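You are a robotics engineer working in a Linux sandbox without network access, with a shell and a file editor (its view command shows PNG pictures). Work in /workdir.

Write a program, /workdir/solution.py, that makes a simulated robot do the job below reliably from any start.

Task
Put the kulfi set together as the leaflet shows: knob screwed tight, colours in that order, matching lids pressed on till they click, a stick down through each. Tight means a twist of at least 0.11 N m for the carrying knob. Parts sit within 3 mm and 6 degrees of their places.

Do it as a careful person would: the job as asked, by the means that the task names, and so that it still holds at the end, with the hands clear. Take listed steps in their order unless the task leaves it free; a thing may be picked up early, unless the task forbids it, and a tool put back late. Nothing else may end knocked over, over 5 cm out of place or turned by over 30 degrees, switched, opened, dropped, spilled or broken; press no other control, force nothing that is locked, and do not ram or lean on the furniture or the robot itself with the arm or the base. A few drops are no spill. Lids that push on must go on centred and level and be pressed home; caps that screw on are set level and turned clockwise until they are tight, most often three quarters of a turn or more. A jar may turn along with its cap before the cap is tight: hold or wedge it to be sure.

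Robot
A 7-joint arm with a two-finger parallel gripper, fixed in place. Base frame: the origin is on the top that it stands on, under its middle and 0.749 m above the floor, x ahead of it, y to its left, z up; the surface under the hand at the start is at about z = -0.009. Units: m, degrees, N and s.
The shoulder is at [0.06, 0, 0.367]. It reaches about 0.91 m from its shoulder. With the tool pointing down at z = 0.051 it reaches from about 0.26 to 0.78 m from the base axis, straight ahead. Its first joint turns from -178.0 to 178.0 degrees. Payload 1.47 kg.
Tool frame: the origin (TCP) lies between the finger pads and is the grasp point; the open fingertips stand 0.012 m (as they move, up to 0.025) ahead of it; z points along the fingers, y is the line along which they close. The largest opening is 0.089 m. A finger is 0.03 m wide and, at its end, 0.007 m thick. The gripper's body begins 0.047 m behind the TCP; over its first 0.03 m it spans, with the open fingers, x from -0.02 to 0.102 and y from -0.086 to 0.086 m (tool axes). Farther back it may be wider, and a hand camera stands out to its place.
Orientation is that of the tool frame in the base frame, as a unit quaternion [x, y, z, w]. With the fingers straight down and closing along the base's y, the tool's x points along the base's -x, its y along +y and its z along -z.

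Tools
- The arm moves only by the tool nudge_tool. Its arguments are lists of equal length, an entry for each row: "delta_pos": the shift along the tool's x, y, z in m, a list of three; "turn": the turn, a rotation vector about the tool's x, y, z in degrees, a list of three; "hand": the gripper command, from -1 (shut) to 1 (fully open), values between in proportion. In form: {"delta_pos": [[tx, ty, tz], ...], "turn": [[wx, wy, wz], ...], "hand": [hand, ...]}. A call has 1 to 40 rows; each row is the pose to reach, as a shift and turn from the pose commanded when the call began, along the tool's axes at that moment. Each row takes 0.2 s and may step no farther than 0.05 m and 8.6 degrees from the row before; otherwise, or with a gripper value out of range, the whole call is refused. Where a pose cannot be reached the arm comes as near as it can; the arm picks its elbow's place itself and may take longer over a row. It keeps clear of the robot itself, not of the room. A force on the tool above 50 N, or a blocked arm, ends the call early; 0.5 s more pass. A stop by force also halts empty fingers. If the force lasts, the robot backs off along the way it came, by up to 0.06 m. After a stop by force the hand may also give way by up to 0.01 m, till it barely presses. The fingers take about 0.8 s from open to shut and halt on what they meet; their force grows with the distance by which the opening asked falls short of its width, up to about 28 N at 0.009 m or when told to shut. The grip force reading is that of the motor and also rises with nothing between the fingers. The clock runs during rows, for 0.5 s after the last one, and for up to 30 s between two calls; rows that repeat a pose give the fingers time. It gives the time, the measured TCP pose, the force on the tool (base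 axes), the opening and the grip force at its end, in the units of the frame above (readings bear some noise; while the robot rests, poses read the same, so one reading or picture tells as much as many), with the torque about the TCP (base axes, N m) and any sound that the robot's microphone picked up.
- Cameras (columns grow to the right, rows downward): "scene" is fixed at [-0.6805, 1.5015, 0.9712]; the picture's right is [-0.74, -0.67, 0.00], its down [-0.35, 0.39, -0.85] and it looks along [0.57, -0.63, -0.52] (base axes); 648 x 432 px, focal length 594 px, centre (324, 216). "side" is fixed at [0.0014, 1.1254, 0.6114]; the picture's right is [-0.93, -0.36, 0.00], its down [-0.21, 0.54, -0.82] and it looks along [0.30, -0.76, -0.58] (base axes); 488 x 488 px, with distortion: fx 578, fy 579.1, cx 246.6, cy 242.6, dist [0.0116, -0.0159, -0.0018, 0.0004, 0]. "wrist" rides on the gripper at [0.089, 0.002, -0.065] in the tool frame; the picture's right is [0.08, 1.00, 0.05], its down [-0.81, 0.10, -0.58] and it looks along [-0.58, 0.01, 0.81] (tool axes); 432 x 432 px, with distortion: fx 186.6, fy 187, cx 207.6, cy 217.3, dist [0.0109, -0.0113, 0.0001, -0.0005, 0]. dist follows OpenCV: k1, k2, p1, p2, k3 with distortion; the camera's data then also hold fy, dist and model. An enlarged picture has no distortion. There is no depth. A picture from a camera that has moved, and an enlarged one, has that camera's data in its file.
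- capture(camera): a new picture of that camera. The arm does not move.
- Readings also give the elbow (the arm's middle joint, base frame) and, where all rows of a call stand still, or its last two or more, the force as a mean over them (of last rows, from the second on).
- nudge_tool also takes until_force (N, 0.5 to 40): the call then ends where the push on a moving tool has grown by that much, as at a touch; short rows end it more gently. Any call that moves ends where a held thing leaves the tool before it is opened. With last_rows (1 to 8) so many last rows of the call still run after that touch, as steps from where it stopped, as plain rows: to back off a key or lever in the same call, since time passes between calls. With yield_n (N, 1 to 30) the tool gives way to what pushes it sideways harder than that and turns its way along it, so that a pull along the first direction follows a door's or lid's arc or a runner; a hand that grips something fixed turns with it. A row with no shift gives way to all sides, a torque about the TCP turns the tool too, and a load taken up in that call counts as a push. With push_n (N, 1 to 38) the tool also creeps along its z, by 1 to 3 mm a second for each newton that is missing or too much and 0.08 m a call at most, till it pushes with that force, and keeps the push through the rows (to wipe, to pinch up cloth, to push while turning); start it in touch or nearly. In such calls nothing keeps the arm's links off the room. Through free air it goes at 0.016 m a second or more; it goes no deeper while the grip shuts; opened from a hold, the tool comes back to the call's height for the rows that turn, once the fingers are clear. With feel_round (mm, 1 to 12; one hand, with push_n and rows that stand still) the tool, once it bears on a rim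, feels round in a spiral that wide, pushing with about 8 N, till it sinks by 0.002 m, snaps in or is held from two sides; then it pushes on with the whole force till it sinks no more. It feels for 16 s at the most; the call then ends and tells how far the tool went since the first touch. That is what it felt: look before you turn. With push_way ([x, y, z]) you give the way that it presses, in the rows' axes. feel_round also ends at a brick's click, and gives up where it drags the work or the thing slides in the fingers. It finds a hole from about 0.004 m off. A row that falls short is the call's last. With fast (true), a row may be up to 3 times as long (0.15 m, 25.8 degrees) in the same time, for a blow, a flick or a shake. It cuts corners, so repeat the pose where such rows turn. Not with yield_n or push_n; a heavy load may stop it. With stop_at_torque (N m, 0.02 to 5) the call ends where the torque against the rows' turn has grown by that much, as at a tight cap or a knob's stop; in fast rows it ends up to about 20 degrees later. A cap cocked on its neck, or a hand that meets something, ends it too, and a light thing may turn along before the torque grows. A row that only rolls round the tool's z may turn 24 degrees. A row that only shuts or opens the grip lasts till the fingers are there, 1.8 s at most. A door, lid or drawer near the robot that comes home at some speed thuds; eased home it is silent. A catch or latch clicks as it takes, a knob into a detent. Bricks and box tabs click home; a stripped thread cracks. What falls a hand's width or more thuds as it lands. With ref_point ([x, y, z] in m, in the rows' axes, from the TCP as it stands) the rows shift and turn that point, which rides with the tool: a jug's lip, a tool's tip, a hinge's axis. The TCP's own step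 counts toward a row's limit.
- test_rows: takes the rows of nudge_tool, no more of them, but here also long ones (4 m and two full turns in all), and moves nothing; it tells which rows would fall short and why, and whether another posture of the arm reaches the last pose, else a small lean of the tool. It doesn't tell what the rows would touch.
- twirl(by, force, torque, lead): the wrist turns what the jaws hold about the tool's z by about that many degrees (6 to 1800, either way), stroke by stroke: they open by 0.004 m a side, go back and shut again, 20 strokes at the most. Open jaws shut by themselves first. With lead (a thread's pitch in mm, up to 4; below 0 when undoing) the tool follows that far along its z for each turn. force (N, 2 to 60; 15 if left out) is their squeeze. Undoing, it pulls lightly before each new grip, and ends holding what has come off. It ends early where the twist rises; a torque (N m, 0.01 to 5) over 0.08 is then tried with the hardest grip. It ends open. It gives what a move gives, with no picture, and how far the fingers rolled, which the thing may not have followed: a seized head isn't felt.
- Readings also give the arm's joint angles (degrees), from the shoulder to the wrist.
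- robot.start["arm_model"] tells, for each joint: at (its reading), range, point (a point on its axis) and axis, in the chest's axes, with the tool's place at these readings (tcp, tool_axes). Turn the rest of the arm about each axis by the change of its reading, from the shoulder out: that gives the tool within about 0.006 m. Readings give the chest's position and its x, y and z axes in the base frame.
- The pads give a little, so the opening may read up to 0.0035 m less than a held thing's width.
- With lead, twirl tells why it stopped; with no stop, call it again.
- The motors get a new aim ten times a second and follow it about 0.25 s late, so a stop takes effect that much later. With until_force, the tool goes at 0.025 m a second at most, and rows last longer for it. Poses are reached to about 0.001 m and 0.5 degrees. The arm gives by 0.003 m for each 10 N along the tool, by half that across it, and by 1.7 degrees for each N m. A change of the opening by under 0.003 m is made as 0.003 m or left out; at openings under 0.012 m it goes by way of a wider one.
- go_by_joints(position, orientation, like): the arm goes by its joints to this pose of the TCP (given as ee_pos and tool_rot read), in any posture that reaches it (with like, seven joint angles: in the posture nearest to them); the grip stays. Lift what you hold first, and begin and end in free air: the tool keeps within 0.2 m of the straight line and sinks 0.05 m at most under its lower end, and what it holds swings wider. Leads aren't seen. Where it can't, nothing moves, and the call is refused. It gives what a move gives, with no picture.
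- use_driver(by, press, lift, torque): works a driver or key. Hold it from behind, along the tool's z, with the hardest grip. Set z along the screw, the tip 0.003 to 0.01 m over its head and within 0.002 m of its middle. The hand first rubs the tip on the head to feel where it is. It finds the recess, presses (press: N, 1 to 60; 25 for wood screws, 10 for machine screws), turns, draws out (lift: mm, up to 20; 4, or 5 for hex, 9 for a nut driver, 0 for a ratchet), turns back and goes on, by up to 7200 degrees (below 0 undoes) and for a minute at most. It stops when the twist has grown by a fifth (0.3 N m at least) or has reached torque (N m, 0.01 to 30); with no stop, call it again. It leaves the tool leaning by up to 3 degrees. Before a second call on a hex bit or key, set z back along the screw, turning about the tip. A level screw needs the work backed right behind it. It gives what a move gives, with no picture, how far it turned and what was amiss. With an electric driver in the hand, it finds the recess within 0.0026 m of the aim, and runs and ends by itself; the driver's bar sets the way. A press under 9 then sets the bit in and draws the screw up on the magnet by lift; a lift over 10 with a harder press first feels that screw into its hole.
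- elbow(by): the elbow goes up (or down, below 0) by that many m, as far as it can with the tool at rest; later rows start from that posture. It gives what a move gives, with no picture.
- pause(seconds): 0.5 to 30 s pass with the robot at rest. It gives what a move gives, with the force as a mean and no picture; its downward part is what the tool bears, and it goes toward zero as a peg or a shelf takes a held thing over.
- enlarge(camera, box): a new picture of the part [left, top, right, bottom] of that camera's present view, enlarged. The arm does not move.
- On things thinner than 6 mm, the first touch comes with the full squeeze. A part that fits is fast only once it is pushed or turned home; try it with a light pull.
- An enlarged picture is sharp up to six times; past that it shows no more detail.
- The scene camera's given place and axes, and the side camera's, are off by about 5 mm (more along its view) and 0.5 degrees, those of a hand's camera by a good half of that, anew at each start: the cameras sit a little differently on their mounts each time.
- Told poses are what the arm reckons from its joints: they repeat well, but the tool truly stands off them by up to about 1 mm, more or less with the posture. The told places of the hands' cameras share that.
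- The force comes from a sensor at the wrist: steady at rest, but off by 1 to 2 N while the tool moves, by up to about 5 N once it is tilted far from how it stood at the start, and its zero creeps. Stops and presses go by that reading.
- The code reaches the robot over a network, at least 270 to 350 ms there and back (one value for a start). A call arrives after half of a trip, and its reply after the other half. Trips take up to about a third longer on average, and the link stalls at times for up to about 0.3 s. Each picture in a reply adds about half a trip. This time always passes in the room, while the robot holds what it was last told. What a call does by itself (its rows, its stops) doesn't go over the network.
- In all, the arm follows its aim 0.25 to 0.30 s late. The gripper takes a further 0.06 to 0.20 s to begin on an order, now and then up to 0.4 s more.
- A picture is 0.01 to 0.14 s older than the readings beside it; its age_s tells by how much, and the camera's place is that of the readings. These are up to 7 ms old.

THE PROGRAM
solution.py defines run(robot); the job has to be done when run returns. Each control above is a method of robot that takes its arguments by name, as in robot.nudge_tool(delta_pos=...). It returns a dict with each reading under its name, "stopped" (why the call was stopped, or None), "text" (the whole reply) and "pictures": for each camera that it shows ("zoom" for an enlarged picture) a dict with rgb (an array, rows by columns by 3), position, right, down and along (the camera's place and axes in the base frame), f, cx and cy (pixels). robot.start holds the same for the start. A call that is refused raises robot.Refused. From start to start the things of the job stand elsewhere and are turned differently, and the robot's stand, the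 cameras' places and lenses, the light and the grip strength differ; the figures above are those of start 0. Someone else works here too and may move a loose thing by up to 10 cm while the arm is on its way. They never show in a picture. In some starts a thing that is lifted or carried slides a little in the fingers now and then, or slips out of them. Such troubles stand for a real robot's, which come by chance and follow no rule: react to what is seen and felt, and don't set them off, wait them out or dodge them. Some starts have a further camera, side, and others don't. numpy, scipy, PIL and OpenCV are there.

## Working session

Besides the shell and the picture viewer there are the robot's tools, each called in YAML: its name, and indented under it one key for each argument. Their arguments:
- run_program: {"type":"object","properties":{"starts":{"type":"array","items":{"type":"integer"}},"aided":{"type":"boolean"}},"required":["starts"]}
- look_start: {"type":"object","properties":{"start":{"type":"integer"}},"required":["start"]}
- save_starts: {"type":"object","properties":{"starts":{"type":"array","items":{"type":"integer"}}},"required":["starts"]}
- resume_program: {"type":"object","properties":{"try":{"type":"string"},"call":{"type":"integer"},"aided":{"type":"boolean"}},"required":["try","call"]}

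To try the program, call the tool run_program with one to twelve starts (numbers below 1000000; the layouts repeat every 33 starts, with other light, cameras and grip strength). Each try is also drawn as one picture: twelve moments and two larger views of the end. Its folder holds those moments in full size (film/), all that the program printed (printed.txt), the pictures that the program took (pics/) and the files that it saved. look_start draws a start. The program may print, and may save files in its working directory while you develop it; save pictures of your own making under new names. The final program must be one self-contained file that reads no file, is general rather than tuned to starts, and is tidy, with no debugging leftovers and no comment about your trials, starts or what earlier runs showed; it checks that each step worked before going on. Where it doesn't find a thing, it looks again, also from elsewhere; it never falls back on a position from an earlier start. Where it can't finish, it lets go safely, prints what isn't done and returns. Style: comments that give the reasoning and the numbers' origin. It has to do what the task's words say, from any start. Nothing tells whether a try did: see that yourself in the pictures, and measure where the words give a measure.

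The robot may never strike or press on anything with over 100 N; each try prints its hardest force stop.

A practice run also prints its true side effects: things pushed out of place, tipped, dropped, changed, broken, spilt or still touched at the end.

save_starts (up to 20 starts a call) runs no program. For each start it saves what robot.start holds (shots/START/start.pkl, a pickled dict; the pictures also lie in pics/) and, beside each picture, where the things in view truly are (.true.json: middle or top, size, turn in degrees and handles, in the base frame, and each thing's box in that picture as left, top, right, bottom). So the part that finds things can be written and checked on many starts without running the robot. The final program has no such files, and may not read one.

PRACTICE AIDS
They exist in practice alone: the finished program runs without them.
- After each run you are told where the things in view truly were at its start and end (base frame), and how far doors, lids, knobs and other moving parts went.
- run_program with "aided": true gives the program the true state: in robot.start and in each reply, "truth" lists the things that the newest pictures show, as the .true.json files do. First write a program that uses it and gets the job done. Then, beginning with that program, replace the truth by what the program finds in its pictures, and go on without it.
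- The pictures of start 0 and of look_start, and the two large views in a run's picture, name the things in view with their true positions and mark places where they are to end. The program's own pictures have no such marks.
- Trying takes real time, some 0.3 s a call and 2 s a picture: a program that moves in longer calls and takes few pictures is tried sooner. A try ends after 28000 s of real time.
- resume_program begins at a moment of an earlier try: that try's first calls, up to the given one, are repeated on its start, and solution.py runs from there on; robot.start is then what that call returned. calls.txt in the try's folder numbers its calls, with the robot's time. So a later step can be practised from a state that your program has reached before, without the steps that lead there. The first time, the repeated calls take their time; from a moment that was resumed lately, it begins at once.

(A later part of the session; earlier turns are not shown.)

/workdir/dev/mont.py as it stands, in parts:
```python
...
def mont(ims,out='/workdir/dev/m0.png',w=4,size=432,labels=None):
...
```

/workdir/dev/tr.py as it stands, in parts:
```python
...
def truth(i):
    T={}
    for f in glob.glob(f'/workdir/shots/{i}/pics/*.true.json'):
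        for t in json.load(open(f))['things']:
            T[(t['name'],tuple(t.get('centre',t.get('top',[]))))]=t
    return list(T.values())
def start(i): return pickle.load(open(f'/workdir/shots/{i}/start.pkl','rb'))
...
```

View /workdir/dev/m0.png

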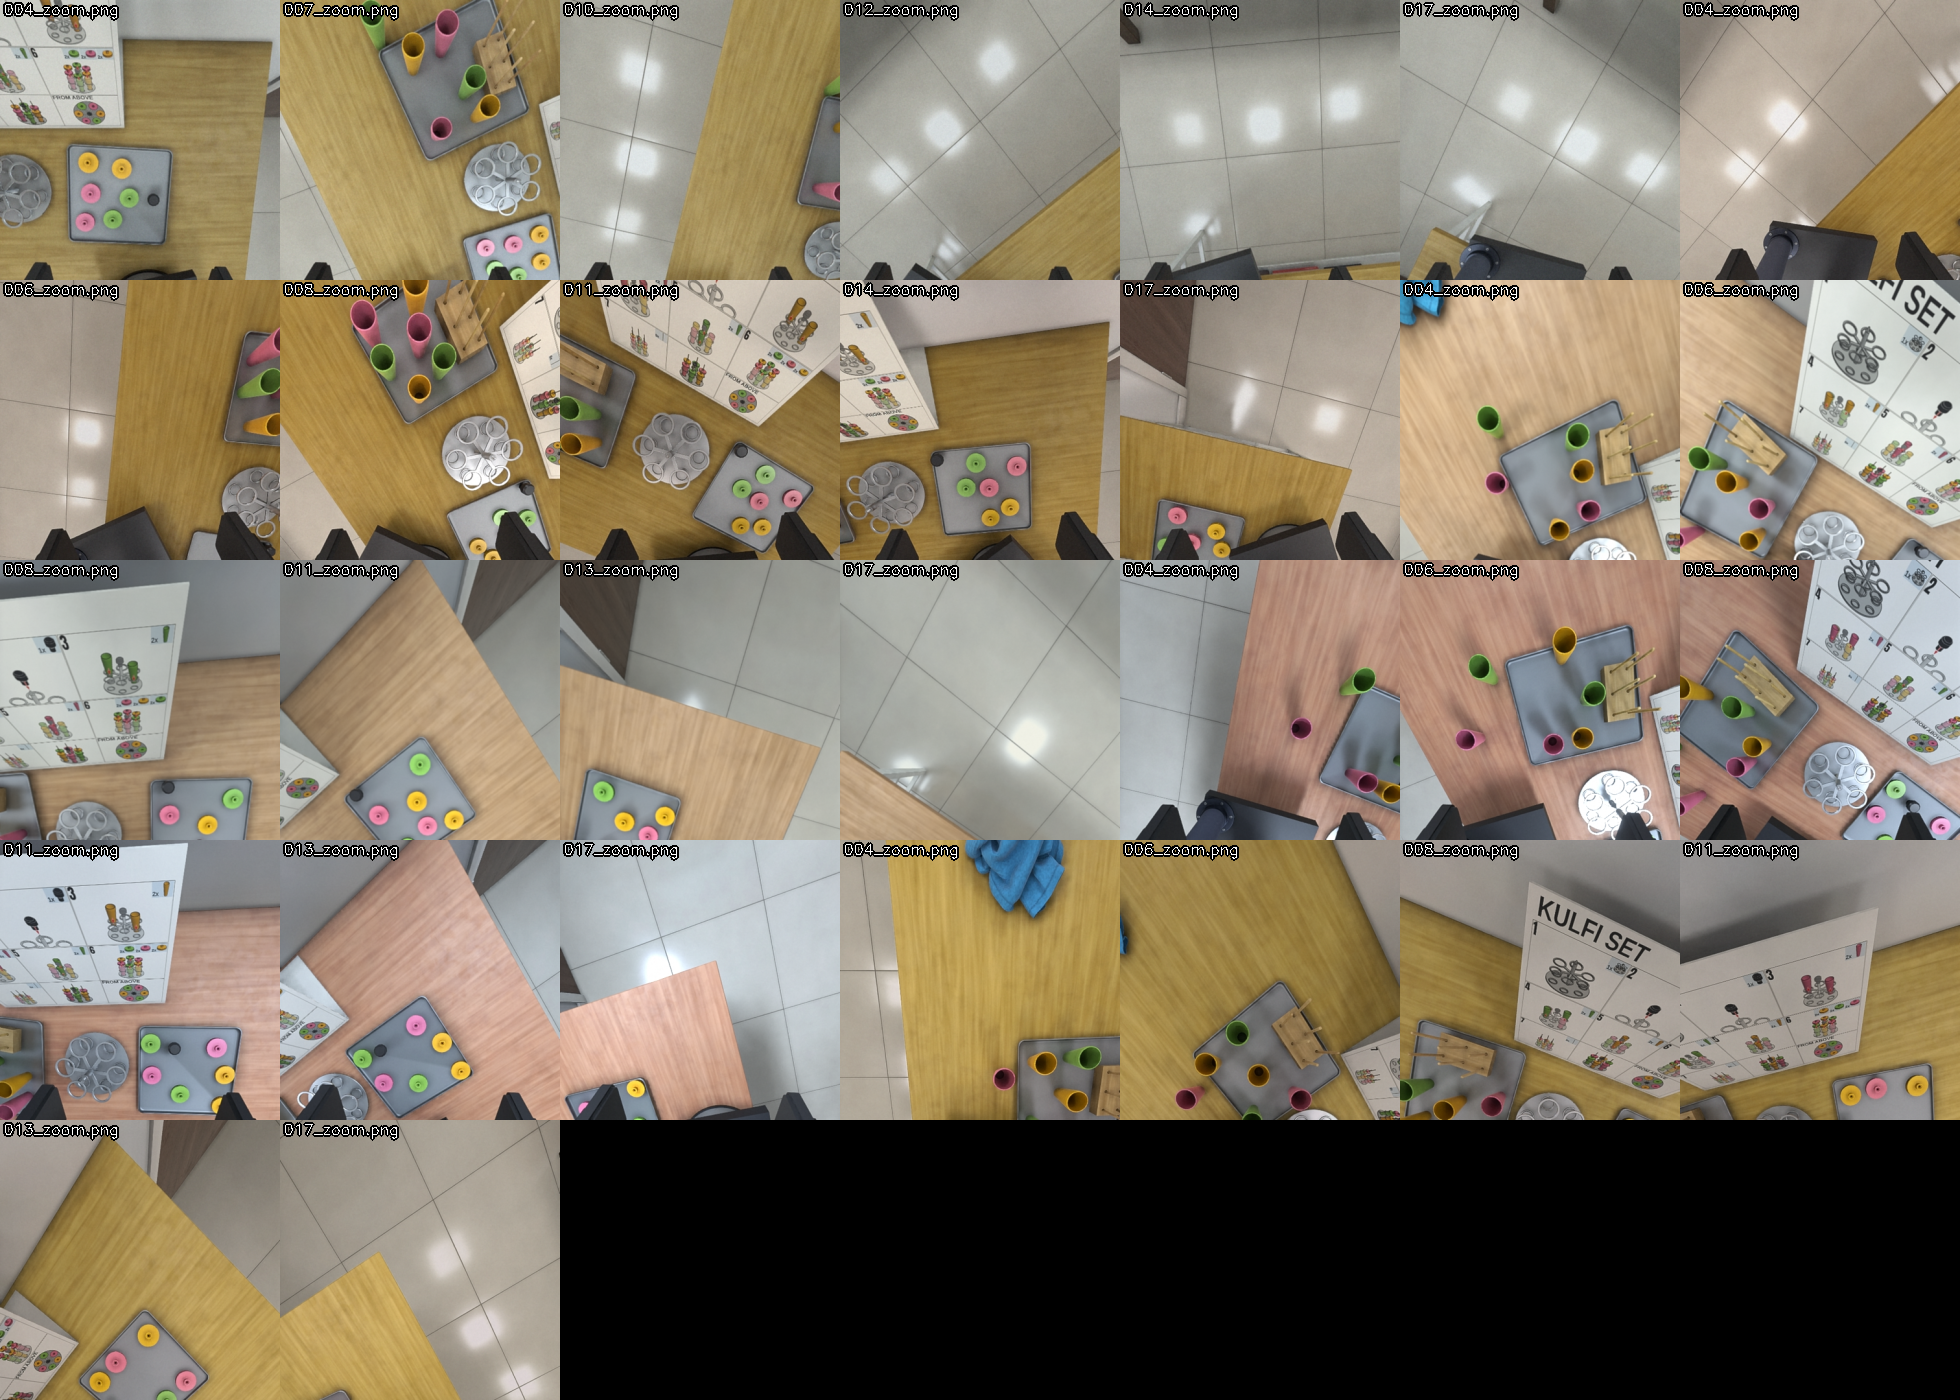

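```bash
cd /workdir && ls && ls dev runs | head -80 && cat dev/base.py && cat dev/tr.py dev/mont.py dev/fit0.py dev/fit1.py
```

```text
dev
pics
runs
shots
solution.py
start0
dev:
base.py
fit0.py
fit1.py
fit2.py
m0.png
m1.png
m2.png
mont.py
par.pkl
par2.pkl
stiff.py
tr.py

runs:
003_start7
004_start2
005_start1
006_start1
007_start1
008_start0
008_start1
008_start12
008_start2
008_start20
008_start3
008_start4
008_start5
008_start6
008_start7
008_start8
008_start9
import numpy as np, pickle, time, os, cv2
from scipy.spatial.transform import Rotation as Rot
np.set_printoptions(precision=4,suppress=True,linewidth=200)
def down(yaw):
    c,s=np.cos(np.radians(yaw)),np.sin(np.radians(yaw))
    return np.array([[c,s,0],[s,-c,0],[0,0,-1.]]).T
class Arm:
    def __init__(s,robot):
        s.robot=robot; s.take(robot.start); s.hand=1.; s.pics=[]
        w=robot.start['pictures'].get('wrist') or robot.capture(camera='wrist')['pictures']['wrist']
        s.w=w
        s.cR=s.R.T@np.array([w['right'],w['down'],w['along']]).T; s.cp=s.R.T@(w['position']-s.p)
        s.sc=robot.start['pictures'].get('scene') or robot.capture(camera='scene')['pictures']['scene']
        s.sd=robot.start['pictures'].get('side') or robot.capture(camera='side')['pictures']['side']
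    def take(s,r):
        s.r=r; s.p=np.array(r['ee_pos']); s.R=Rot.from_quat(r['tool_rot']).as_matrix(); s.q=np.array(r['joint angles']); return r
    def rows(s,p,R,step=0.04,ang=8):
        d=s.R.T@(np.array(p)-s.p); w=Rot.from_matrix(s.R.T@R).as_rotvec(degrees=True)
        n=int(max(1,np.ceil(np.linalg.norm(d)/step),np.ceil(np.linalg.norm(w)/ang)))
        return dict(delta_pos=[(d*(i+1)/n).tolist() for i in range(n)],turn=[(w*(i+1)/n).tolist() for i in range(n)],hand=[s.hand]*n)
    def go(s,p,R=None,step=0.04,**k):
        R=s.R if R is None else R
        t=time.time()
        r=s.take(s.robot.nudge_tool(**s.rows(p,R,step),**k))
        print('go',np.array(p),'err',(s.p-p)*1000,Rot.from_matrix(R.T@s.R).as_rotvec(degrees=True).round(2),s.q,r['force'],r['stopped'],r['t'],round(time.time()-t,1),r.get('sound'))
        return r
    def grip(s,h,n=1):
        s.hand=h
        r=s.take(s.robot.nudge_tool(delta_pos=[[0,0,0]]*n,turn=[[0,0,0]]*n,hand=[h]*n))
        print('grip',h,r['finger_gap'],r['gripper_force'],r['force'],r['t']); return r
    def zoom(s,X,rad,tag,cam='wrist'):
        if cam=='wrist':
            w=s.w; c=(s.R@s.cR).T@(np.array(X)-s.p-s.R@s.cp)
        else:
            w=s.sc if cam=='scene' else s.sd; c=np.array([w['right'],w['down'],w['along']])@(np.array(X)-w['position'])
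        u,v=w['cx']+w['f']*c[0]/c[2],w['cy']+w['f']*c[1]/c[2]; h=max(30,w['f']*rad*np.linalg.norm(c)/c[2]**2)
        try: r=s.robot.enlarge(camera=cam,box=[u-h,v-h,u+h,v+h])
        except s.robot.Refused as e: print('refused',e,u,v,h); return
        s.pics.append(dict(r['pictures']['zoom'],tag=tag,p=s.p,R=s.R,truth=r.get('truth'),cam=cam))
    def cap(s,tag,cam='wrist'):
        r=s.robot.capture(camera=cam)
        s.pics.append(dict(r['pictures'][cam],tag=tag,p=s.p,R=s.R,truth=r.get('truth'),cam=cam))
    def save(s): pickle.dump(s.pics,open('pics.pkl','wb'))
def thing(T,n): return [t for t in T if n in t['name']]
import json,pickle,glob,numpy as np,os
def truth(i):
    T={}
    for f in glob.glob(f'/workdir/shots/{i}/pics/*.true.json'):
        for t in json.load(open(f))['things']:
            T[(t['name'],tuple(t.get('centre',t.get('top',[]))))]=t
    return list(T.values())
def start(i): return pickle.load(open(f'/workdir/shots/{i}/start.pkl','rb'))
if __name__=='__main__':
  names=set()
  for i in range(40):
    T=truth(i); s=start(i)
    names|={t['name'] for t in T}
    print(i,list(s['pictures']),s['ee_pos'],s['tool_rot'],s['joint angles'])
    for n in ['stand','knob','kulfi mould','lid','stick']:
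        L=[t for t in T if n in t['name']]
        print('   ',n,len(L),L[0]['size'] if L else '',L[0]['foot_top_z'] if L else '',[(t['centre'][0],t['centre'][1]) for t in L],max([t['tilt'] for t in L]+[0]))
  print(names)
import cv2,numpy as np,sys,glob,pickle
def mont(ims,out='/workdir/dev/m0.png',w=4,size=432,labels=None):
    T=[]
    for k,i in enumerate(ims):
        f=size/max(i.shape[:2]); j=cv2.resize(i,None,fx=f,fy=f,interpolation=cv2.INTER_AREA if f<1 else cv2.INTER_LINEAR)[:size,:size]
        if j.ndim==2: j=np.dstack([j]*3)
        t=np.zeros((size,size,3),np.uint8); t[:j.shape[0],:j.shape[1]]=j
        if labels: cv2.putText(t,str(labels[k]),(3,14),0,.5,(0,0,0),3);cv2.putText(t,str(labels[k]),(3,14),0,.5,(255,255,255),1)
        T.append(t)
    while len(T)%w: T.append(np.zeros_like(T[0]))
    cv2.imwrite(out,np.vstack([np.hstack(T[r:r+w]) for r in range(0,len(T),w)]))
if __name__=='__main__':
    fs=sys.argv[3:]; mont([cv2.imread(f) for f in fs],w=int(sys.argv[1]),size=int(sys.argv[2]),labels=[f.split('/')[-1] for f in fs])
import pickle,numpy as np,cv2
from mont import mont
from scipy.spatial.transform import Rotation as Rot
from scipy.optimize import least_squares
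from scipy.ndimage import map_coordinates
np.set_printoptions(precision=2,suppress=True,linewidth=200)
P=pickle.load(open('../runs/005_start1/pics.pkl','rb'))
def proj(p,X,he=np.zeros(6)):
    C=np.array([p['right'],p['down'],p['along']]).T
    pos=p['position']+C@he[:3]/1000; C=C@Rot.from_rotvec(he[3:],degrees=True).as_matrix()
    c=(X-pos)@C
    return np.stack([p['cx']-.5+p['f']*c[...,0]/c[...,2],p['cy']-.5+p['f']*c[...,1]/c[...,2]],-1)
def rect(p,c,z,half=.1,n=500,he=np.zeros(6)):
    g=np.linspace(-half,half,n); X=np.stack([c[0]+g[None,:]+0*g[:,None],c[1]-g[:,None]+0*g[None,:],np.full((n,n),z)],-1)
    uv=proj(p,X,he).astype(np.float32)
    return cv2.remap(p['rgb'],uv[...,0],uv[...,1],cv2.INTER_LINEAR)
if __name__=='__main__':
    V=[p for p in P if p['tag']=='stand']
    zs=[.004,.012,.05,.06,.07,.11]
    mont([np.mean([rect(p,[.294,.12],z-.009) for p in V],0).astype(np.uint8)[...,::-1] for z in zs],w=3,size=500,labels=zs)
from fit0 import *
P2=pickle.load(open('../runs/007_start1/pics.pkl','rb'))
def circ(c,r,n=48):
    a=np.arange(n)*2*np.pi/n; d=np.stack([np.cos(a),np.sin(a),0*a],1)
    return np.array(c)+r*d,d
def edges(p,uv,nrm,w):
    if 'g' not in p: p['g']=cv2.GaussianBlur(p['rgb'].astype(np.float32),(0,0),.7)
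    t=np.arange(-w-1,w+1.01,.25)
    q=(uv[:,None]+t[None,:,None]*nrm[:,None]).astype(np.float32)
    I=cv2.remap(p['g'],q[...,0],q[...,1],cv2.INTER_CUBIC,borderMode=cv2.BORDER_REPLICATE)
    g=np.linalg.norm(I[:,4:]-I[:,:-4],axis=2); t=t[2:-2]
    pk=(g[:,1:-1]>=g[:,2:])&(g[:,1:-1]>g[:,:-2]); sc=pk*np.sqrt(g[:,1:-1])*np.exp(-.5*(t[1:-1]/w*1.5)**2)
    k=sc.argmax(1); i=np.arange(len(k)); a,b,c=g[i,k],g[i,k+1],g[i,k+2]
    off=t[k+1]+.125*(a-c)/np.minimum(a-2*b+c,-1e-6)
    H,W=p['rgb'].shape[:2]
    ok=(sc.max(1)>0)&(b>4)&(uv>3).all(1)&(uv<[W-3,H-3]).all(1)
    return uv+off[:,None]*nrm,ok
def fit(V,model,par,free,ws,show=None,prior=None):
    par=dict(par)
    def he(p,q): return np.array([q['h%d'%i] for i in range(6)]) if p['cam']=='wrist' else np.array([q.get(p['cam']+'%d'%i,0) for i in range(6)])
    for w in ws:
        M=[]
        for p in V:
            X,T,vis=model(par,p['position']); uv=proj(p,X,he(p,par)); t=proj(p,X+T*1e-4,he(p,par))-uv; n=t[:,::-1]*[1,-1]; n/=np.linalg.norm(n,axis=1)[:,None]
            e,ok=edges(p,uv,n,w); M.append((e,n,ok&vis))
        def res(x):
            q=dict(par,**dict(zip(free,x)))
            r=[(((proj(p,model(q,p['position'])[0],he(p,q))-e)*n).sum(1))[ok] for p,(e,n,ok) in zip(V,M)]
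            return np.concatenate(r)
        s=least_squares(res,[par[k] for k in free],loss='cauchy',f_scale=max(.3,w/5),max_nfev=8)
        par.update(zip(free,s.x))
    print({k:round(float(par[k]),2) for k in free},'med',np.median(abs(s.fun)))
    if show:
        ims=[]
        for p in V[:show] if isinstance(show,int) else [V[i] for i in show]:
            im=cv2.resize(p['rgb'][...,::-1],None,fx=2,fy=2); X,T,vis=model(par,p['position'])
            for u in proj(p,X,he(p,par))[vis]: cv2.circle(im,tuple(np.round((u+.5)*2-.5).astype(int)),1,(0,0,255),-1)
            ims.append(im)
        mont(ims,w=2,size=864)
    return par
def cat(L): return [np.concatenate(x) for x in zip(*L)]
def rim(c,r,eye,side,n=48):
    X,d=circ(np.array(c)/1000,r/1000,n); f=((eye-X)*d).sum(1)
    return X,np.cross(d,[0,0,1]),(f*side>=0)
def stand(q,eye):
    L=[]
    for k in range(6):
        a=np.radians(q['yaw']+60*k); c=np.array([q['x']+q['R']*np.cos(a),q['y']+q['R']*np.sin(a),q['z']+q['zt']])
        L+=[rim(c,q['ro'],eye,-1),rim(c,q['ri'],eye,1),rim(c-[0,0,q['th']],q['ro'],eye,1),rim(c-[0,0,q['th']],q['ri2'],eye,-1)]
    L+=[rim([q['x'],q['y'],q['z']+q['zb']],q['rb'],eye,-1,120)]
    return cat(L)
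if __name__=='__main__':
    V=[p for p in P+P2 if p['tag']=='stand' and p['cam']=='wrist']
    H=['h%d'%i for i in range(6)]
    par=dict(x=294,y=120,z=-8.8,yaw=-90.5,R=63.5,zt=70,ro=24.3,ri=20.3,ri2=20.3,th=4,zb=8,rb=90,**{h:0 for h in H})
    H.remove('h2')
    par=fit(V,stand,par,['x','y','yaw','R','zt','zb']+H,[8,8,6,6,4,4,3])
    par=fit(V,stand,par,['x','y','yaw','R','zt','zb','ro','ri','ri2','th','rb']+H,[3,2,2,1.5],show=[7,8,10,11])
    pickle.dump(par,open('par.pkl','wb'))
```

View /workdir/start0/pics/000_side.png

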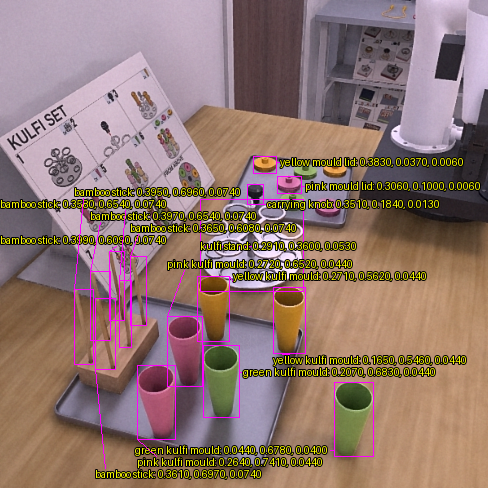

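```bash
cd /workdir/dev && cat ../solution.py | sed -n 45,120p; python3 -c "
import pickle,numpy as np
from mont import mont
P=pickle.load(open('../runs/008_start8/pics.pkl','rb'))
for p in P: print(p['tag'],p['cam'],p['p'],p['f'])
H=[p for p in P if p['tag']=='hand']
mont([p['rgb'][...,::-1] for p in H],w=4,size=432)
print(P[0]['truth'][:3] if P[0]['truth'] else None)
"
```

```text
def run(robot):
    a=Arm(robot); w=a.w
    a.go([a.p[0],a.p[1],.42])
    azs=np.arange(-105,106,35)
    if a.p[1]>0: azs=azs[::-1]
    for az in azs:
        u=np.array([np.cos(np.radians(az)),np.sin(np.radians(az)),0])
        R=down(az)@Rot.from_euler('y',18,degrees=True).as_matrix()
        p=np.array([.06,0,.42])+.35*u
        try: r=a.take(robot.go_by_joints(position=p.tolist(),orientation=Rot.from_matrix(R).as_quat().tolist(),like=[float(az),-45,0,140,0,65,0]))
        except robot.Refused as e: print(az,e); continue
        print(r['t'],a.q,r['stopped'])
        h=w['f']*.72
        robot.enlarge(camera='wrist',box=[w['cx']-h,0,w['cx']+h,2*h])
    s=a.sd
    if s['position'][2]<.36 and abs(robot.start['ee_pos'][0]+.0338)<.001:
        p=s['position']+s['along']*.5; p[2]=s['position'][2]-.03
        d=s['position']-p; yaw=np.degrees(np.arctan2(d[1],d[0]))
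        a.go([p[0],p[1],.42],down(yaw))
        for y,h in [(0,1),(0,.2),(0,-.4),(0,-1),(90,-1)]:
            a.go(p,down(yaw+y)); a.grip(h); a.zoom(a.p+[0,0,.02],.1,'hand','side'); a.cap('hand','side')
        a.go(p-[0,0,.09],down(yaw+90)); a.cap('hand','side')
        a.save()Traceback (most recent call last):
  File "<string>", line 4, in <module>
    P=pickle.load(open('../runs/008_start8/pics.pkl','rb'))
                  ~~~~^^^^^^^^^^^^^^^^^^^^^^^^^^^^^^^^^^^^
FileNotFoundError: [Errno 2] No such file or directory: '../runs/008_start8/pics.pkl'
```

View /workdir/dev/m0.png

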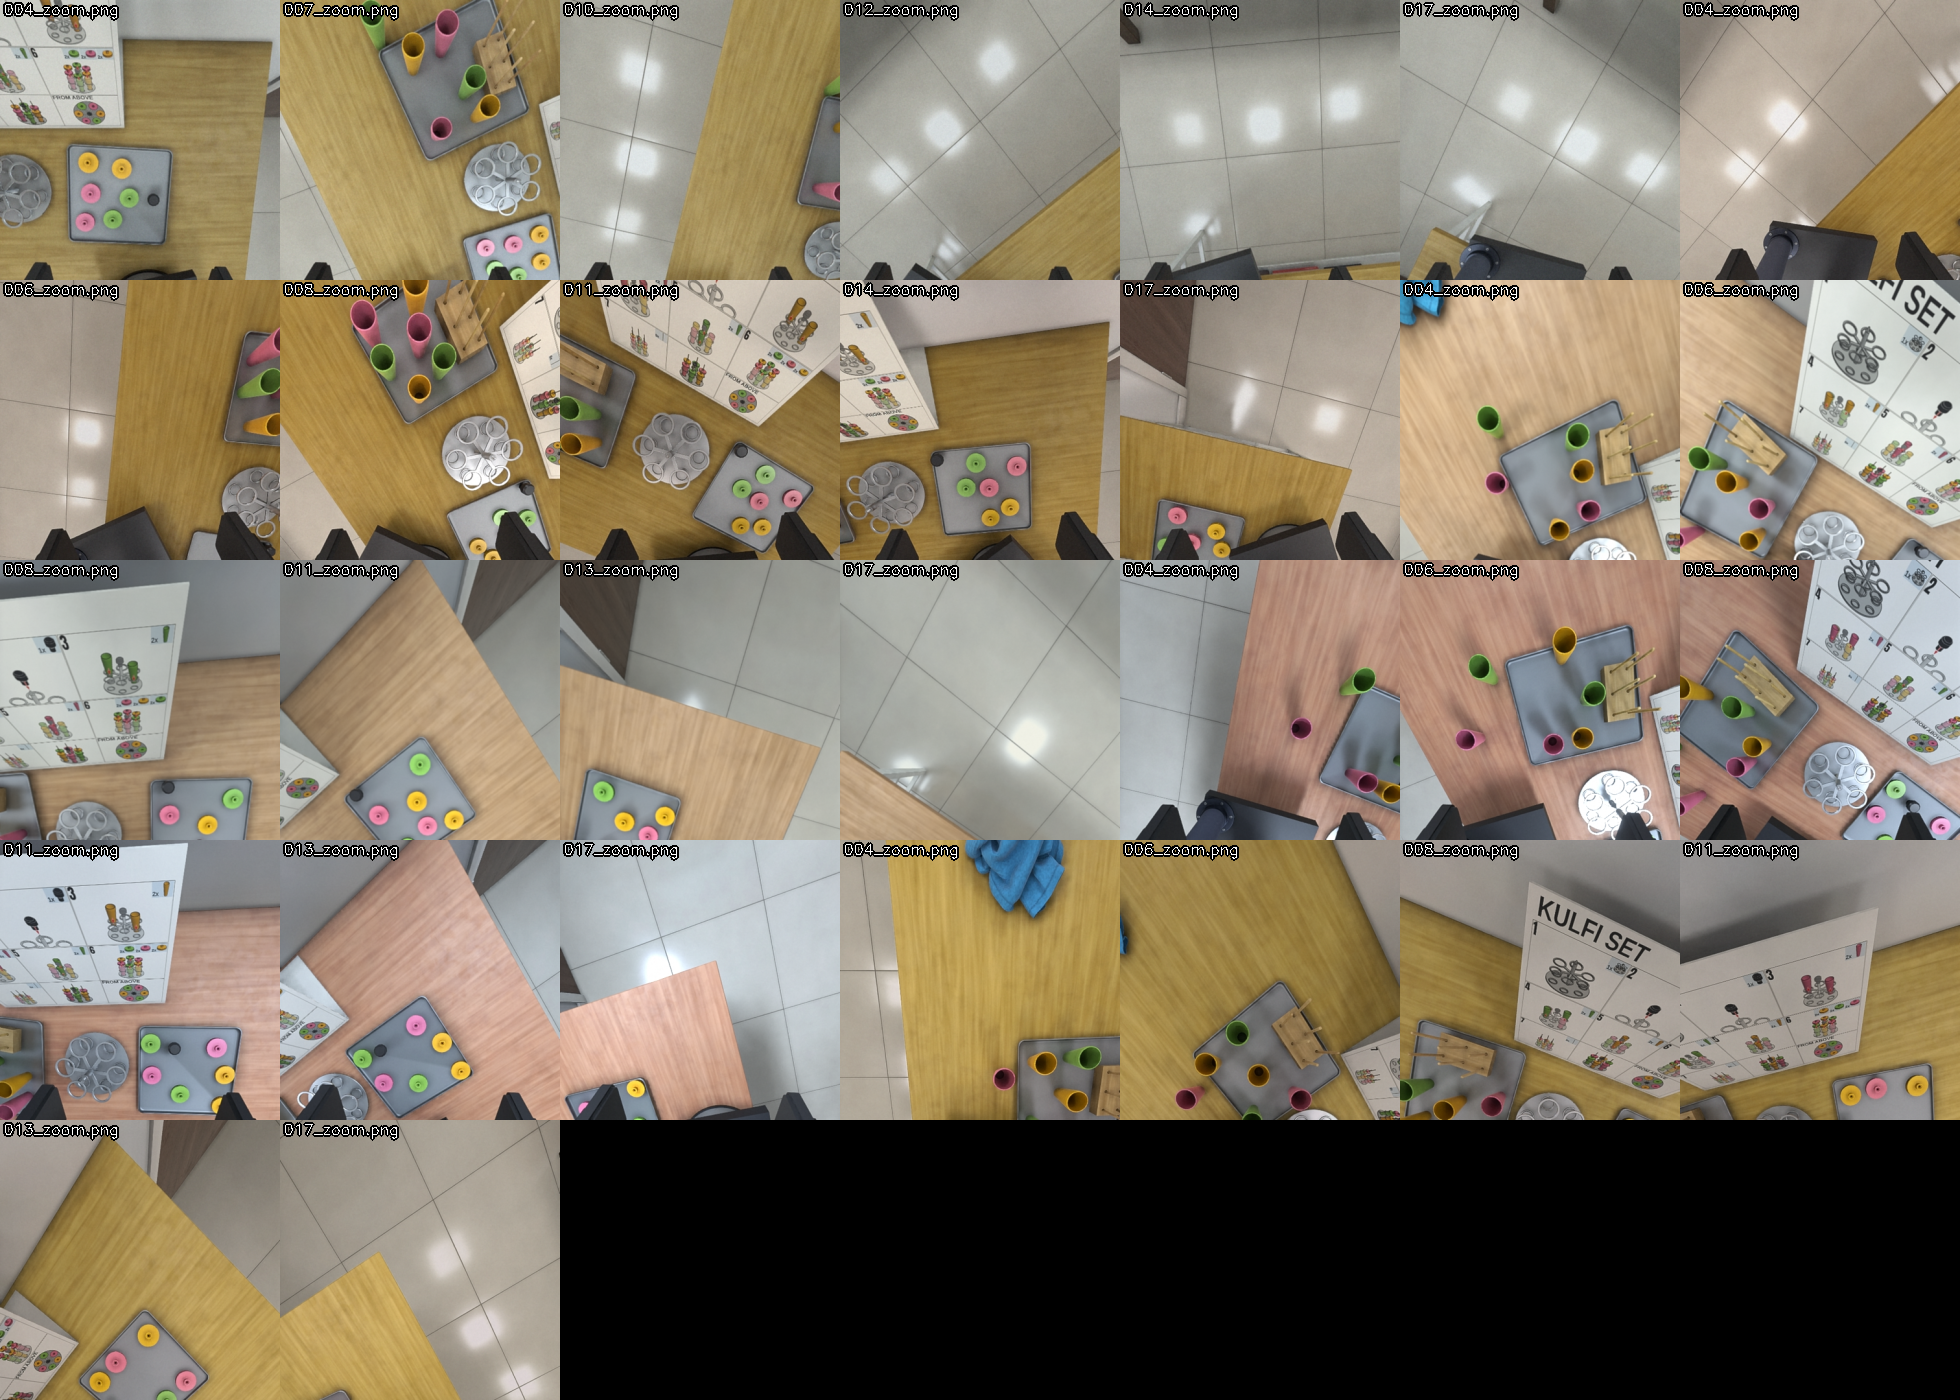

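```bash
cd /workdir && find runs -name "*.pkl" | xargs ls -la; for i in runs/008*; do echo $i $(ls $i/pics/*.png | wc -l); done; cd dev; python3 -c "
from tr import *
for i in range(40):
    s=start(i); print(i,np.round(s['pictures']['side']['position'],2),np.round(s['pictures']['side']['along'],2),np.round(s['pictures']['scene']['position'],2),s['ee_pos'])
"
```

```text
-rw-r--r-- 1 agent agent 21739687 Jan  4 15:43 runs/005_start1/pics.pkl
-rw-r--r-- 1 agent agent   153606 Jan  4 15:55 runs/007_start1/log.pkl
-rw-r--r-- 1 agent agent 25934469 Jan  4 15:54 runs/007_start1/pics.pkl
runs/008_start0 9
runs/008_start1 9
runs/008_start12 9
runs/008_start2 9
runs/008_start20 9
runs/008_start3 9
runs/008_start4 9
runs/008_start5 9
runs/008_start6 9
runs/008_start7 9
runs/008_start8 9
runs/008_start9 9
0 [0.   1.13 0.61] [ 0.3  -0.76 -0.58] [-0.68  1.5   0.97] [-0.0237, 0.4984, 0.3231]
1 [-0.63  1.12  1.14] [ 0.53 -0.56 -0.64] [-0.2   0.62  0.76] [0.5097, 0.0278, 0.2467]
2 [-0.5   0.87  1.45] [ 0.45 -0.35 -0.82] [-0.06  0.86  0.62] [0.3614, 0.1557, 0.302]
3 [ 1.38 -0.03  1.35] [-0.61 -0.2  -0.77] [ 0.88 -0.19  0.81] [0.2189, -0.4424, 0.2912]
4 [0.26 1.51 1.  ] [ 0.11 -0.84 -0.53] [0.59 0.72 0.78] [0.4539, 0.026, 0.29]
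5 [0.84 1.32 1.15] [-0.22 -0.74 -0.64] [-0.05 -0.49  0.71] [0.4291, 0.3169, 0.3395]
6 [-0.58  0.96  1.38] [ 0.51 -0.42 -0.75] [-0.06  0.86  0.69] [0.3726, 0.1203, 0.2739]
7 [ 0.46 -0.48  0.7 ] [-0.24  0.74 -0.63] [-0.39  0.42  0.92] [0.3922, 0.1296, 0.2912]
8 [-0.27  0.93  0.39] [ 0.55 -0.77 -0.31] [0.21 0.96 1.16] [-0.0338, 0.4433, 0.3344]
9 [-0.67  1.28  0.98] [ 0.57 -0.63 -0.53] [0.01 0.91 0.62] [0.2394, 0.2897, 0.2653]
10 [-0.53  1.05  1.38] [ 0.44 -0.46 -0.77] [-0.25  0.74  0.73] [0.4366, 0.3078, 0.2977]
11 [-0.49  1.38  1.23] [ 0.44 -0.58 -0.69] [-0.17  0.89  0.76] [0.2642, 0.3411, 0.3474]
12 [ 1.74 -0.03  1.02] [-0.81 -0.2  -0.55] [ 1.1  -0.16  0.65] [0.0897, -0.3749, 0.3274]
13 [ 0.09 -0.7   0.63] [ 0.26  0.77 -0.58] [-0.16  0.66  0.63] [0.3589, 0.3226, 0.297]
14 [-0.36  0.76  1.5 ] [ 0.38 -0.36 -0.85] [0.08 0.57 0.86] [0.4144, 0.2977, 0.3308]
15 [-0.11 -0.45  0.83] [ 0.46  0.36 -0.82] [0.21 0.75 0.71] [0.477, -0.2396, 0.3094]
16 [ 0.36 -0.44  0.78] [-0.13  0.65 -0.75] [-0.12  0.74  0.78] [0.4026, 0.1047, 0.3565]
17 [ 0.1  -0.42  0.77] [ 0.25  0.66 -0.7 ] [-0.26  0.98  1.01] [0.3565, 0.3753, 0.2554]
18 [-0.76  1.1   1.32] [ 0.56 -0.38 -0.74] [-0.31  1.24  0.93] [0.2105, 0.3286, 0.2643]
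19 [-0.01  0.43  1.01] [ 0.26 -0.19 -0.95] [ 0.45 -0.32  0.9 ] [0.1359, 0.3459, 0.322]
20 [ 0.16 -0.58  0.78] [ 0.17  0.68 -0.71] [-0.13  0.58  0.82] [0.4577, 0.2752, 0.2893]
21 [-0.12 -0.55  0.8 ] [ 0.48  0.44 -0.76] [0.54 0.38 0.9 ] [0.4687, 0.2559, 0.2632]
22 [-0.29  1.22  0.51] [ 0.44 -0.83 -0.34] [ 0.46 -0.5   0.74] [0.1539, 0.3503, 0.287]
23 [-0.06 -0.62  0.71] [ 0.34  0.7  -0.63] [-0.05  0.7   0.71] [0.3678, 0.3061, 0.2621]
24 [0.96 0.93 1.33] [-0.35 -0.58 -0.74] [0.66 0.47 0.82] [0.1859, -0.3213, 0.254]
25 [-0.35  1.37  0.99] [ 0.37 -0.75 -0.54] [-0.07  0.78  0.63] [0.478, 0.1378, 0.262]
26 [-0.54  1.85  1.19] [ 0.4  -0.77 -0.5 ] [-0.1   0.98  1.02] [0.5185, -0.1279, 0.2711]
27 [-1.1   1.3   1.53] [ 0.61 -0.45 -0.65] [-0.52  0.82  1.03] [0.1536, 0.4715, 0.3108]
28 [-0.19  0.92  0.44] [ 0.54 -0.75 -0.39] [0.43 0.73 0.83] [0.2118, 0.3138, 0.2436]
29 [-0.56 -0.46  0.79] [ 0.8   0.3  -0.53] [0.89 0.64 0.62] [0.4258, 0.273, 0.2489]
30 [ 0.15 -0.4   0.9 ] [ 0.17  0.51 -0.84] [-0.19  0.76  0.68] [0.2898, 0.3295, 0.2863]
31 [-0.13 -0.43  0.9 ] [ 0.34  0.41 -0.85] [0.18 0.55 0.9 ] [0.4919, -0.1186, 0.2716]
32 [ 0.09 -0.59  0.63] [ 0.25  0.75 -0.61] [-0.47  1.13  0.8 ] [0.2959, 0.4122, 0.262]
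33 [ 0.54 -0.32  1.17] [-0.21  0.52 -0.83] [-0.03  0.97  0.78] [0.036, 0.3551, 0.309]
34 [-0.03 -0.61  0.65] [ 0.28  0.76 -0.59] [-0.27  1.04  0.83] [0.3509, 0.1278, 0.2377]
35 [-0.41  1.09  1.36] [ 0.4  -0.5  -0.77] [-0.11  0.66  0.82] [0.4681, 0.2571, 0.2911]
36 [ 0.86 -0.6   0.82] [-0.54  0.26 -0.8 ] [ 1.08 -0.04  1.07] [0.2537, -0.3499, 0.3292]
37 [0.61 1.43 1.15] [-0.1  -0.77 -0.63] [0.5  0.83 0.71] [0.2518, 0.3851, 0.3286]
38 [ 0.11 -0.62  0.68] [ 0.33  0.69 -0.65] [0.7  0.66 0.78] [0.2959, 0.2429, 0.2557]
39 [-0.7   1.26  1.  ] [ 0.59 -0.62 -0.53] [-0.27  0.77  0.63] [0.46, -0.0521, 0.2659]
```

```bash
cd /workdir/dev && python3 -c "
from tr import *
for t in truth(8): print({k:v for k,v in t.items() if k!='box'})
s=start(8); print(s['text'][:1500]); print(s['arm_model'])
"; cat stiff.py | head -40
```

```text
{'name': 'kulfi stand', 'centre': [0.255, 0.191, 0.063], 'size': [0.192, 0.192, 0.132], 'yaw': -88.0, 'tilt': 0, 'foot_top_z': [-0.004, 0.129]}
{'name': 'green kulfi mould', 'centre': [0.063, 0.551, 0.053], 'size': [0.047, 0.047, 0.105], 'yaw': 15.0, 'tilt': 0, 'foot_top_z': [0.0, 0.105]}
{'name': 'bamboo stick', 'centre': [0.289, 0.431, 0.085], 'size': [0.005, 0.005, 0.16], 'yaw': -79.0, 'tilt': 2, 'foot_top_z': [0.005, 0.165]}
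{'name': 'pink kulfi mould', 'centre': [0.13, 0.525, 0.053], 'size': [0.047, 0.047, 0.105], 'yaw': -9.0, 'tilt': 0, 'foot_top_z': [0.0, 0.105]}
{'name': 'bamboo stick', 'centre': [0.248, 0.427, 0.085], 'size': [0.005, 0.005, 0.16], 'yaw': -110.0, 'tilt': 3, 'foot_top_z': [0.005, 0.165]}
{'name': 'yellow kulfi mould', 'centre': [0.147, 0.454, 0.053], 'size': [0.047, 0.047, 0.105], 'yaw': 11.0, 'tilt': 0, 'foot_top_z': [0.0, 0.105]}
{'name': 'bamboo stick', 'centre': [0.28, 0.478, 0.085], 'size': [0.005, 0.005, 0.16], 'yaw': -49.0, 'tilt': 2, 'foot_top_z': [0.005, 0.165]}
{'name': 'green kulfi mould', 'centre': [0.114, 0.366, 0.053], 'size': [0.047, 0.047, 0.105], 'yaw': -65.0, 'tilt': 0, 'foot_top_z': [0.0, 0.105]}
{'name': 'bamboo stick', 'centre': [0.245, 0.468, 0.085], 'size': [0.005, 0.005, 0.16], 'yaw': -96.0, 'tilt': 3, 'foot_top_z': [0.004, 0.165]}
{'name': 'pink kulfi mould', 'centre': [0.045, 0.487, 0.053], 'size': [0.047, 0.047, 0.105], 'yaw': -164.0, 'tilt': 0, 'foot_top_z': [0.0, 0.105]}
{'name': 'bamboo stick', 'centre': [0.27, 0.525, 0.085], 'size': [0.005, 0.005, 0.16], 'yaw': -77.0, 'tilt': 2, 'foot_top_z': [0.005, 0.165]}
{'name': 'yellow kulfi mould', 'centre': [0.178, 0.367, 0.053], 'size': [0.047, 0.047, 0.105], 'yaw': 142.0, 'tilt': 0, 'foot_top_z': [0.0, 0.105]}
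{'name': 'bamboo stick', 'centre': [0.234, 0.518, 0.085], 'size': [0.005, 0.005, 0.16], 'yaw': -56.0, 'tilt': 2, 'foot_top_z': [0.005, 0.165]}
{'name': 'carrying knob', 'centre': [0.364, -0.015, 0.02], 'size': [0.034, 0.034, 0.038], 'yaw': 99.0, 'tilt': 0, 'foot_top_z': [0.001, 0.039]}
{'name': 'green mould lid', 'centre': [0.177, 0.034, 0.013], 'size': [0.054, 0.054, 0.025], 'yaw': 42.0, 'tilt': 0, 'foot_top_z': [0.001, 0.025]}
{'name': 'pink mould lid', 'centre': [0.201, -0.066, 0.013], 'size': [0.054, 0.054, 0.025], 'yaw': -117.0, 'tilt': 0, 'foot_top_z': [0.001, 0.025]}
t: 0.0
ee_pos: [-0.0338, 0.4433, 0.3344]
tool_rot: [-0.001, 1.0, 0.0, 0.0]
force: [0.0, 0.0, 0.0]
moment: [0.0, 0.0, 0.0]
finger_gap: 0.089
gripper_force: 0.1
joint angles: [96.1, -3.3, 5.8, 119.5, 0.4, 63.8, -78.4]
elbow: [0.0511, 0.0339, 0.663]
chest position: [0.0001, 0.0001, 0.3669]
chest axes: [[1.0, -0.0002, 0.0], [0.0002, 1.0, 0.0], [0.0, 0.0, 1.0]]
{'at': [96.09, -3.33, 5.77, 119.48, 0.37, 63.83, -78.43], 'range': [[-175.0, 175.0], [-116.0, 118.0], [-175.0, 175.0], [-3.0, 181.0], [-175.0, 175.0], [-95.0, 178.0], [-175.0, 175.0]], 'point': [[0.06, 0.0, 0.0], [0.06, 0.0, 0.0], [0.0618, -0.0169, 0.2925], [0.051, 0.0344, 0.2956], [-0.0186, 0.3688, 0.2141], [-0.0186, 0.3688, 0.2141], [-0.034, 0.4432, 0.1171]], 'axis': [[0.0, 0.0, 1.0], [-0.9944, -0.106, 0.0], [0.0062, -0.0577, 0.9983], [-0.9787, -0.2053, -0.0058], [-0.1817, 0.8789, -0.441], [-0.9793, -0.2025, -0.0001], [0.0001, 0.0001, -1.0]], 'slides': [False, False, False, False, False, False, False], 'tcp': [-0.034, 0.4432, -0.0327], 'tool_axes': [[-1.0, -0.002, -0.0001], [-0.002, 1.0, 0.0001], [0.0001, 0.0001, -1.0]]}
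import pickle,numpy as np
from scipy.spatial.transform import Rotation as Rot
from scipy.optimize import least_squares,nnls
np.set_printoptions(precision=2,suppress=True,linewidth=200)
M,log=pickle.load(open('../runs/007_start1/log.pkl','rb'))
def fk(q):
    R=np.eye(3); t=np.zeros(3); A=[];Pt=[]
    for i in range(7):
        a=np.array(M['axis'][i]); p=np.array(M['point'][i]); A.append(R@a); Pt.append(R@p+t)
        Q=Rot.from_rotvec(a/np.linalg.norm(a)*np.radians(q[i]-M['at'][i])).as_matrix()
        t=t+R@(p-Q@p); R=R@Q
    tcp=R@M['tcp']+t; A=np.array(A)
    return tcp+[0,0,.367],R@np.array(M['tool_axes']).T,np.vstack([np.cross(A,tcp-np.array(Pt)).T,A.T]),np.array(Pt),A
print(fk(np.zeros(7))[3]*1000,fk(np.zeros(7))[4],fk(np.zeros(7))[0]*1000,fk(np.zeros(7))[1])
rows=[];ys=[]
for k,(D,W,r) in enumerate(log):
    if D is None: r0=r; R0=Rot.from_quat(r['tool_rot']); print(r['joint angles'],(fk(r['joint angles'])[0]-r['ee_pos'])*1000); continue
    if k<14: continue
    dp=np.array(r['ee_pos'])-(r0['ee_pos']+R0.apply(D)); dw=(Rot.from_quat(r['tool_rot'])*(R0*Rot.from_rotvec(W,degrees=True)).inv()).as_rotvec()
    F=np.r_[np.array(r['mean force'])-r0['mean force'],np.array(r['moment'])-r0['moment']]
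    J=fk(r['joint angles'])[2]; tau=J.T@F
    wt=np.array([1000]*3+[150]*3)
    rows.append(J*tau*wt[:,None]); ys.append(np.r_[dp,dw]*wt)
    print(dp*1000,np.degrees(dw),F,tau)
A=np.vstack(rows); y=np.concatenate(ys); c,_=nnls(A,y); print(1/np.maximum(c,1e-6)); print((A@c-y).reshape(-1,6))
```

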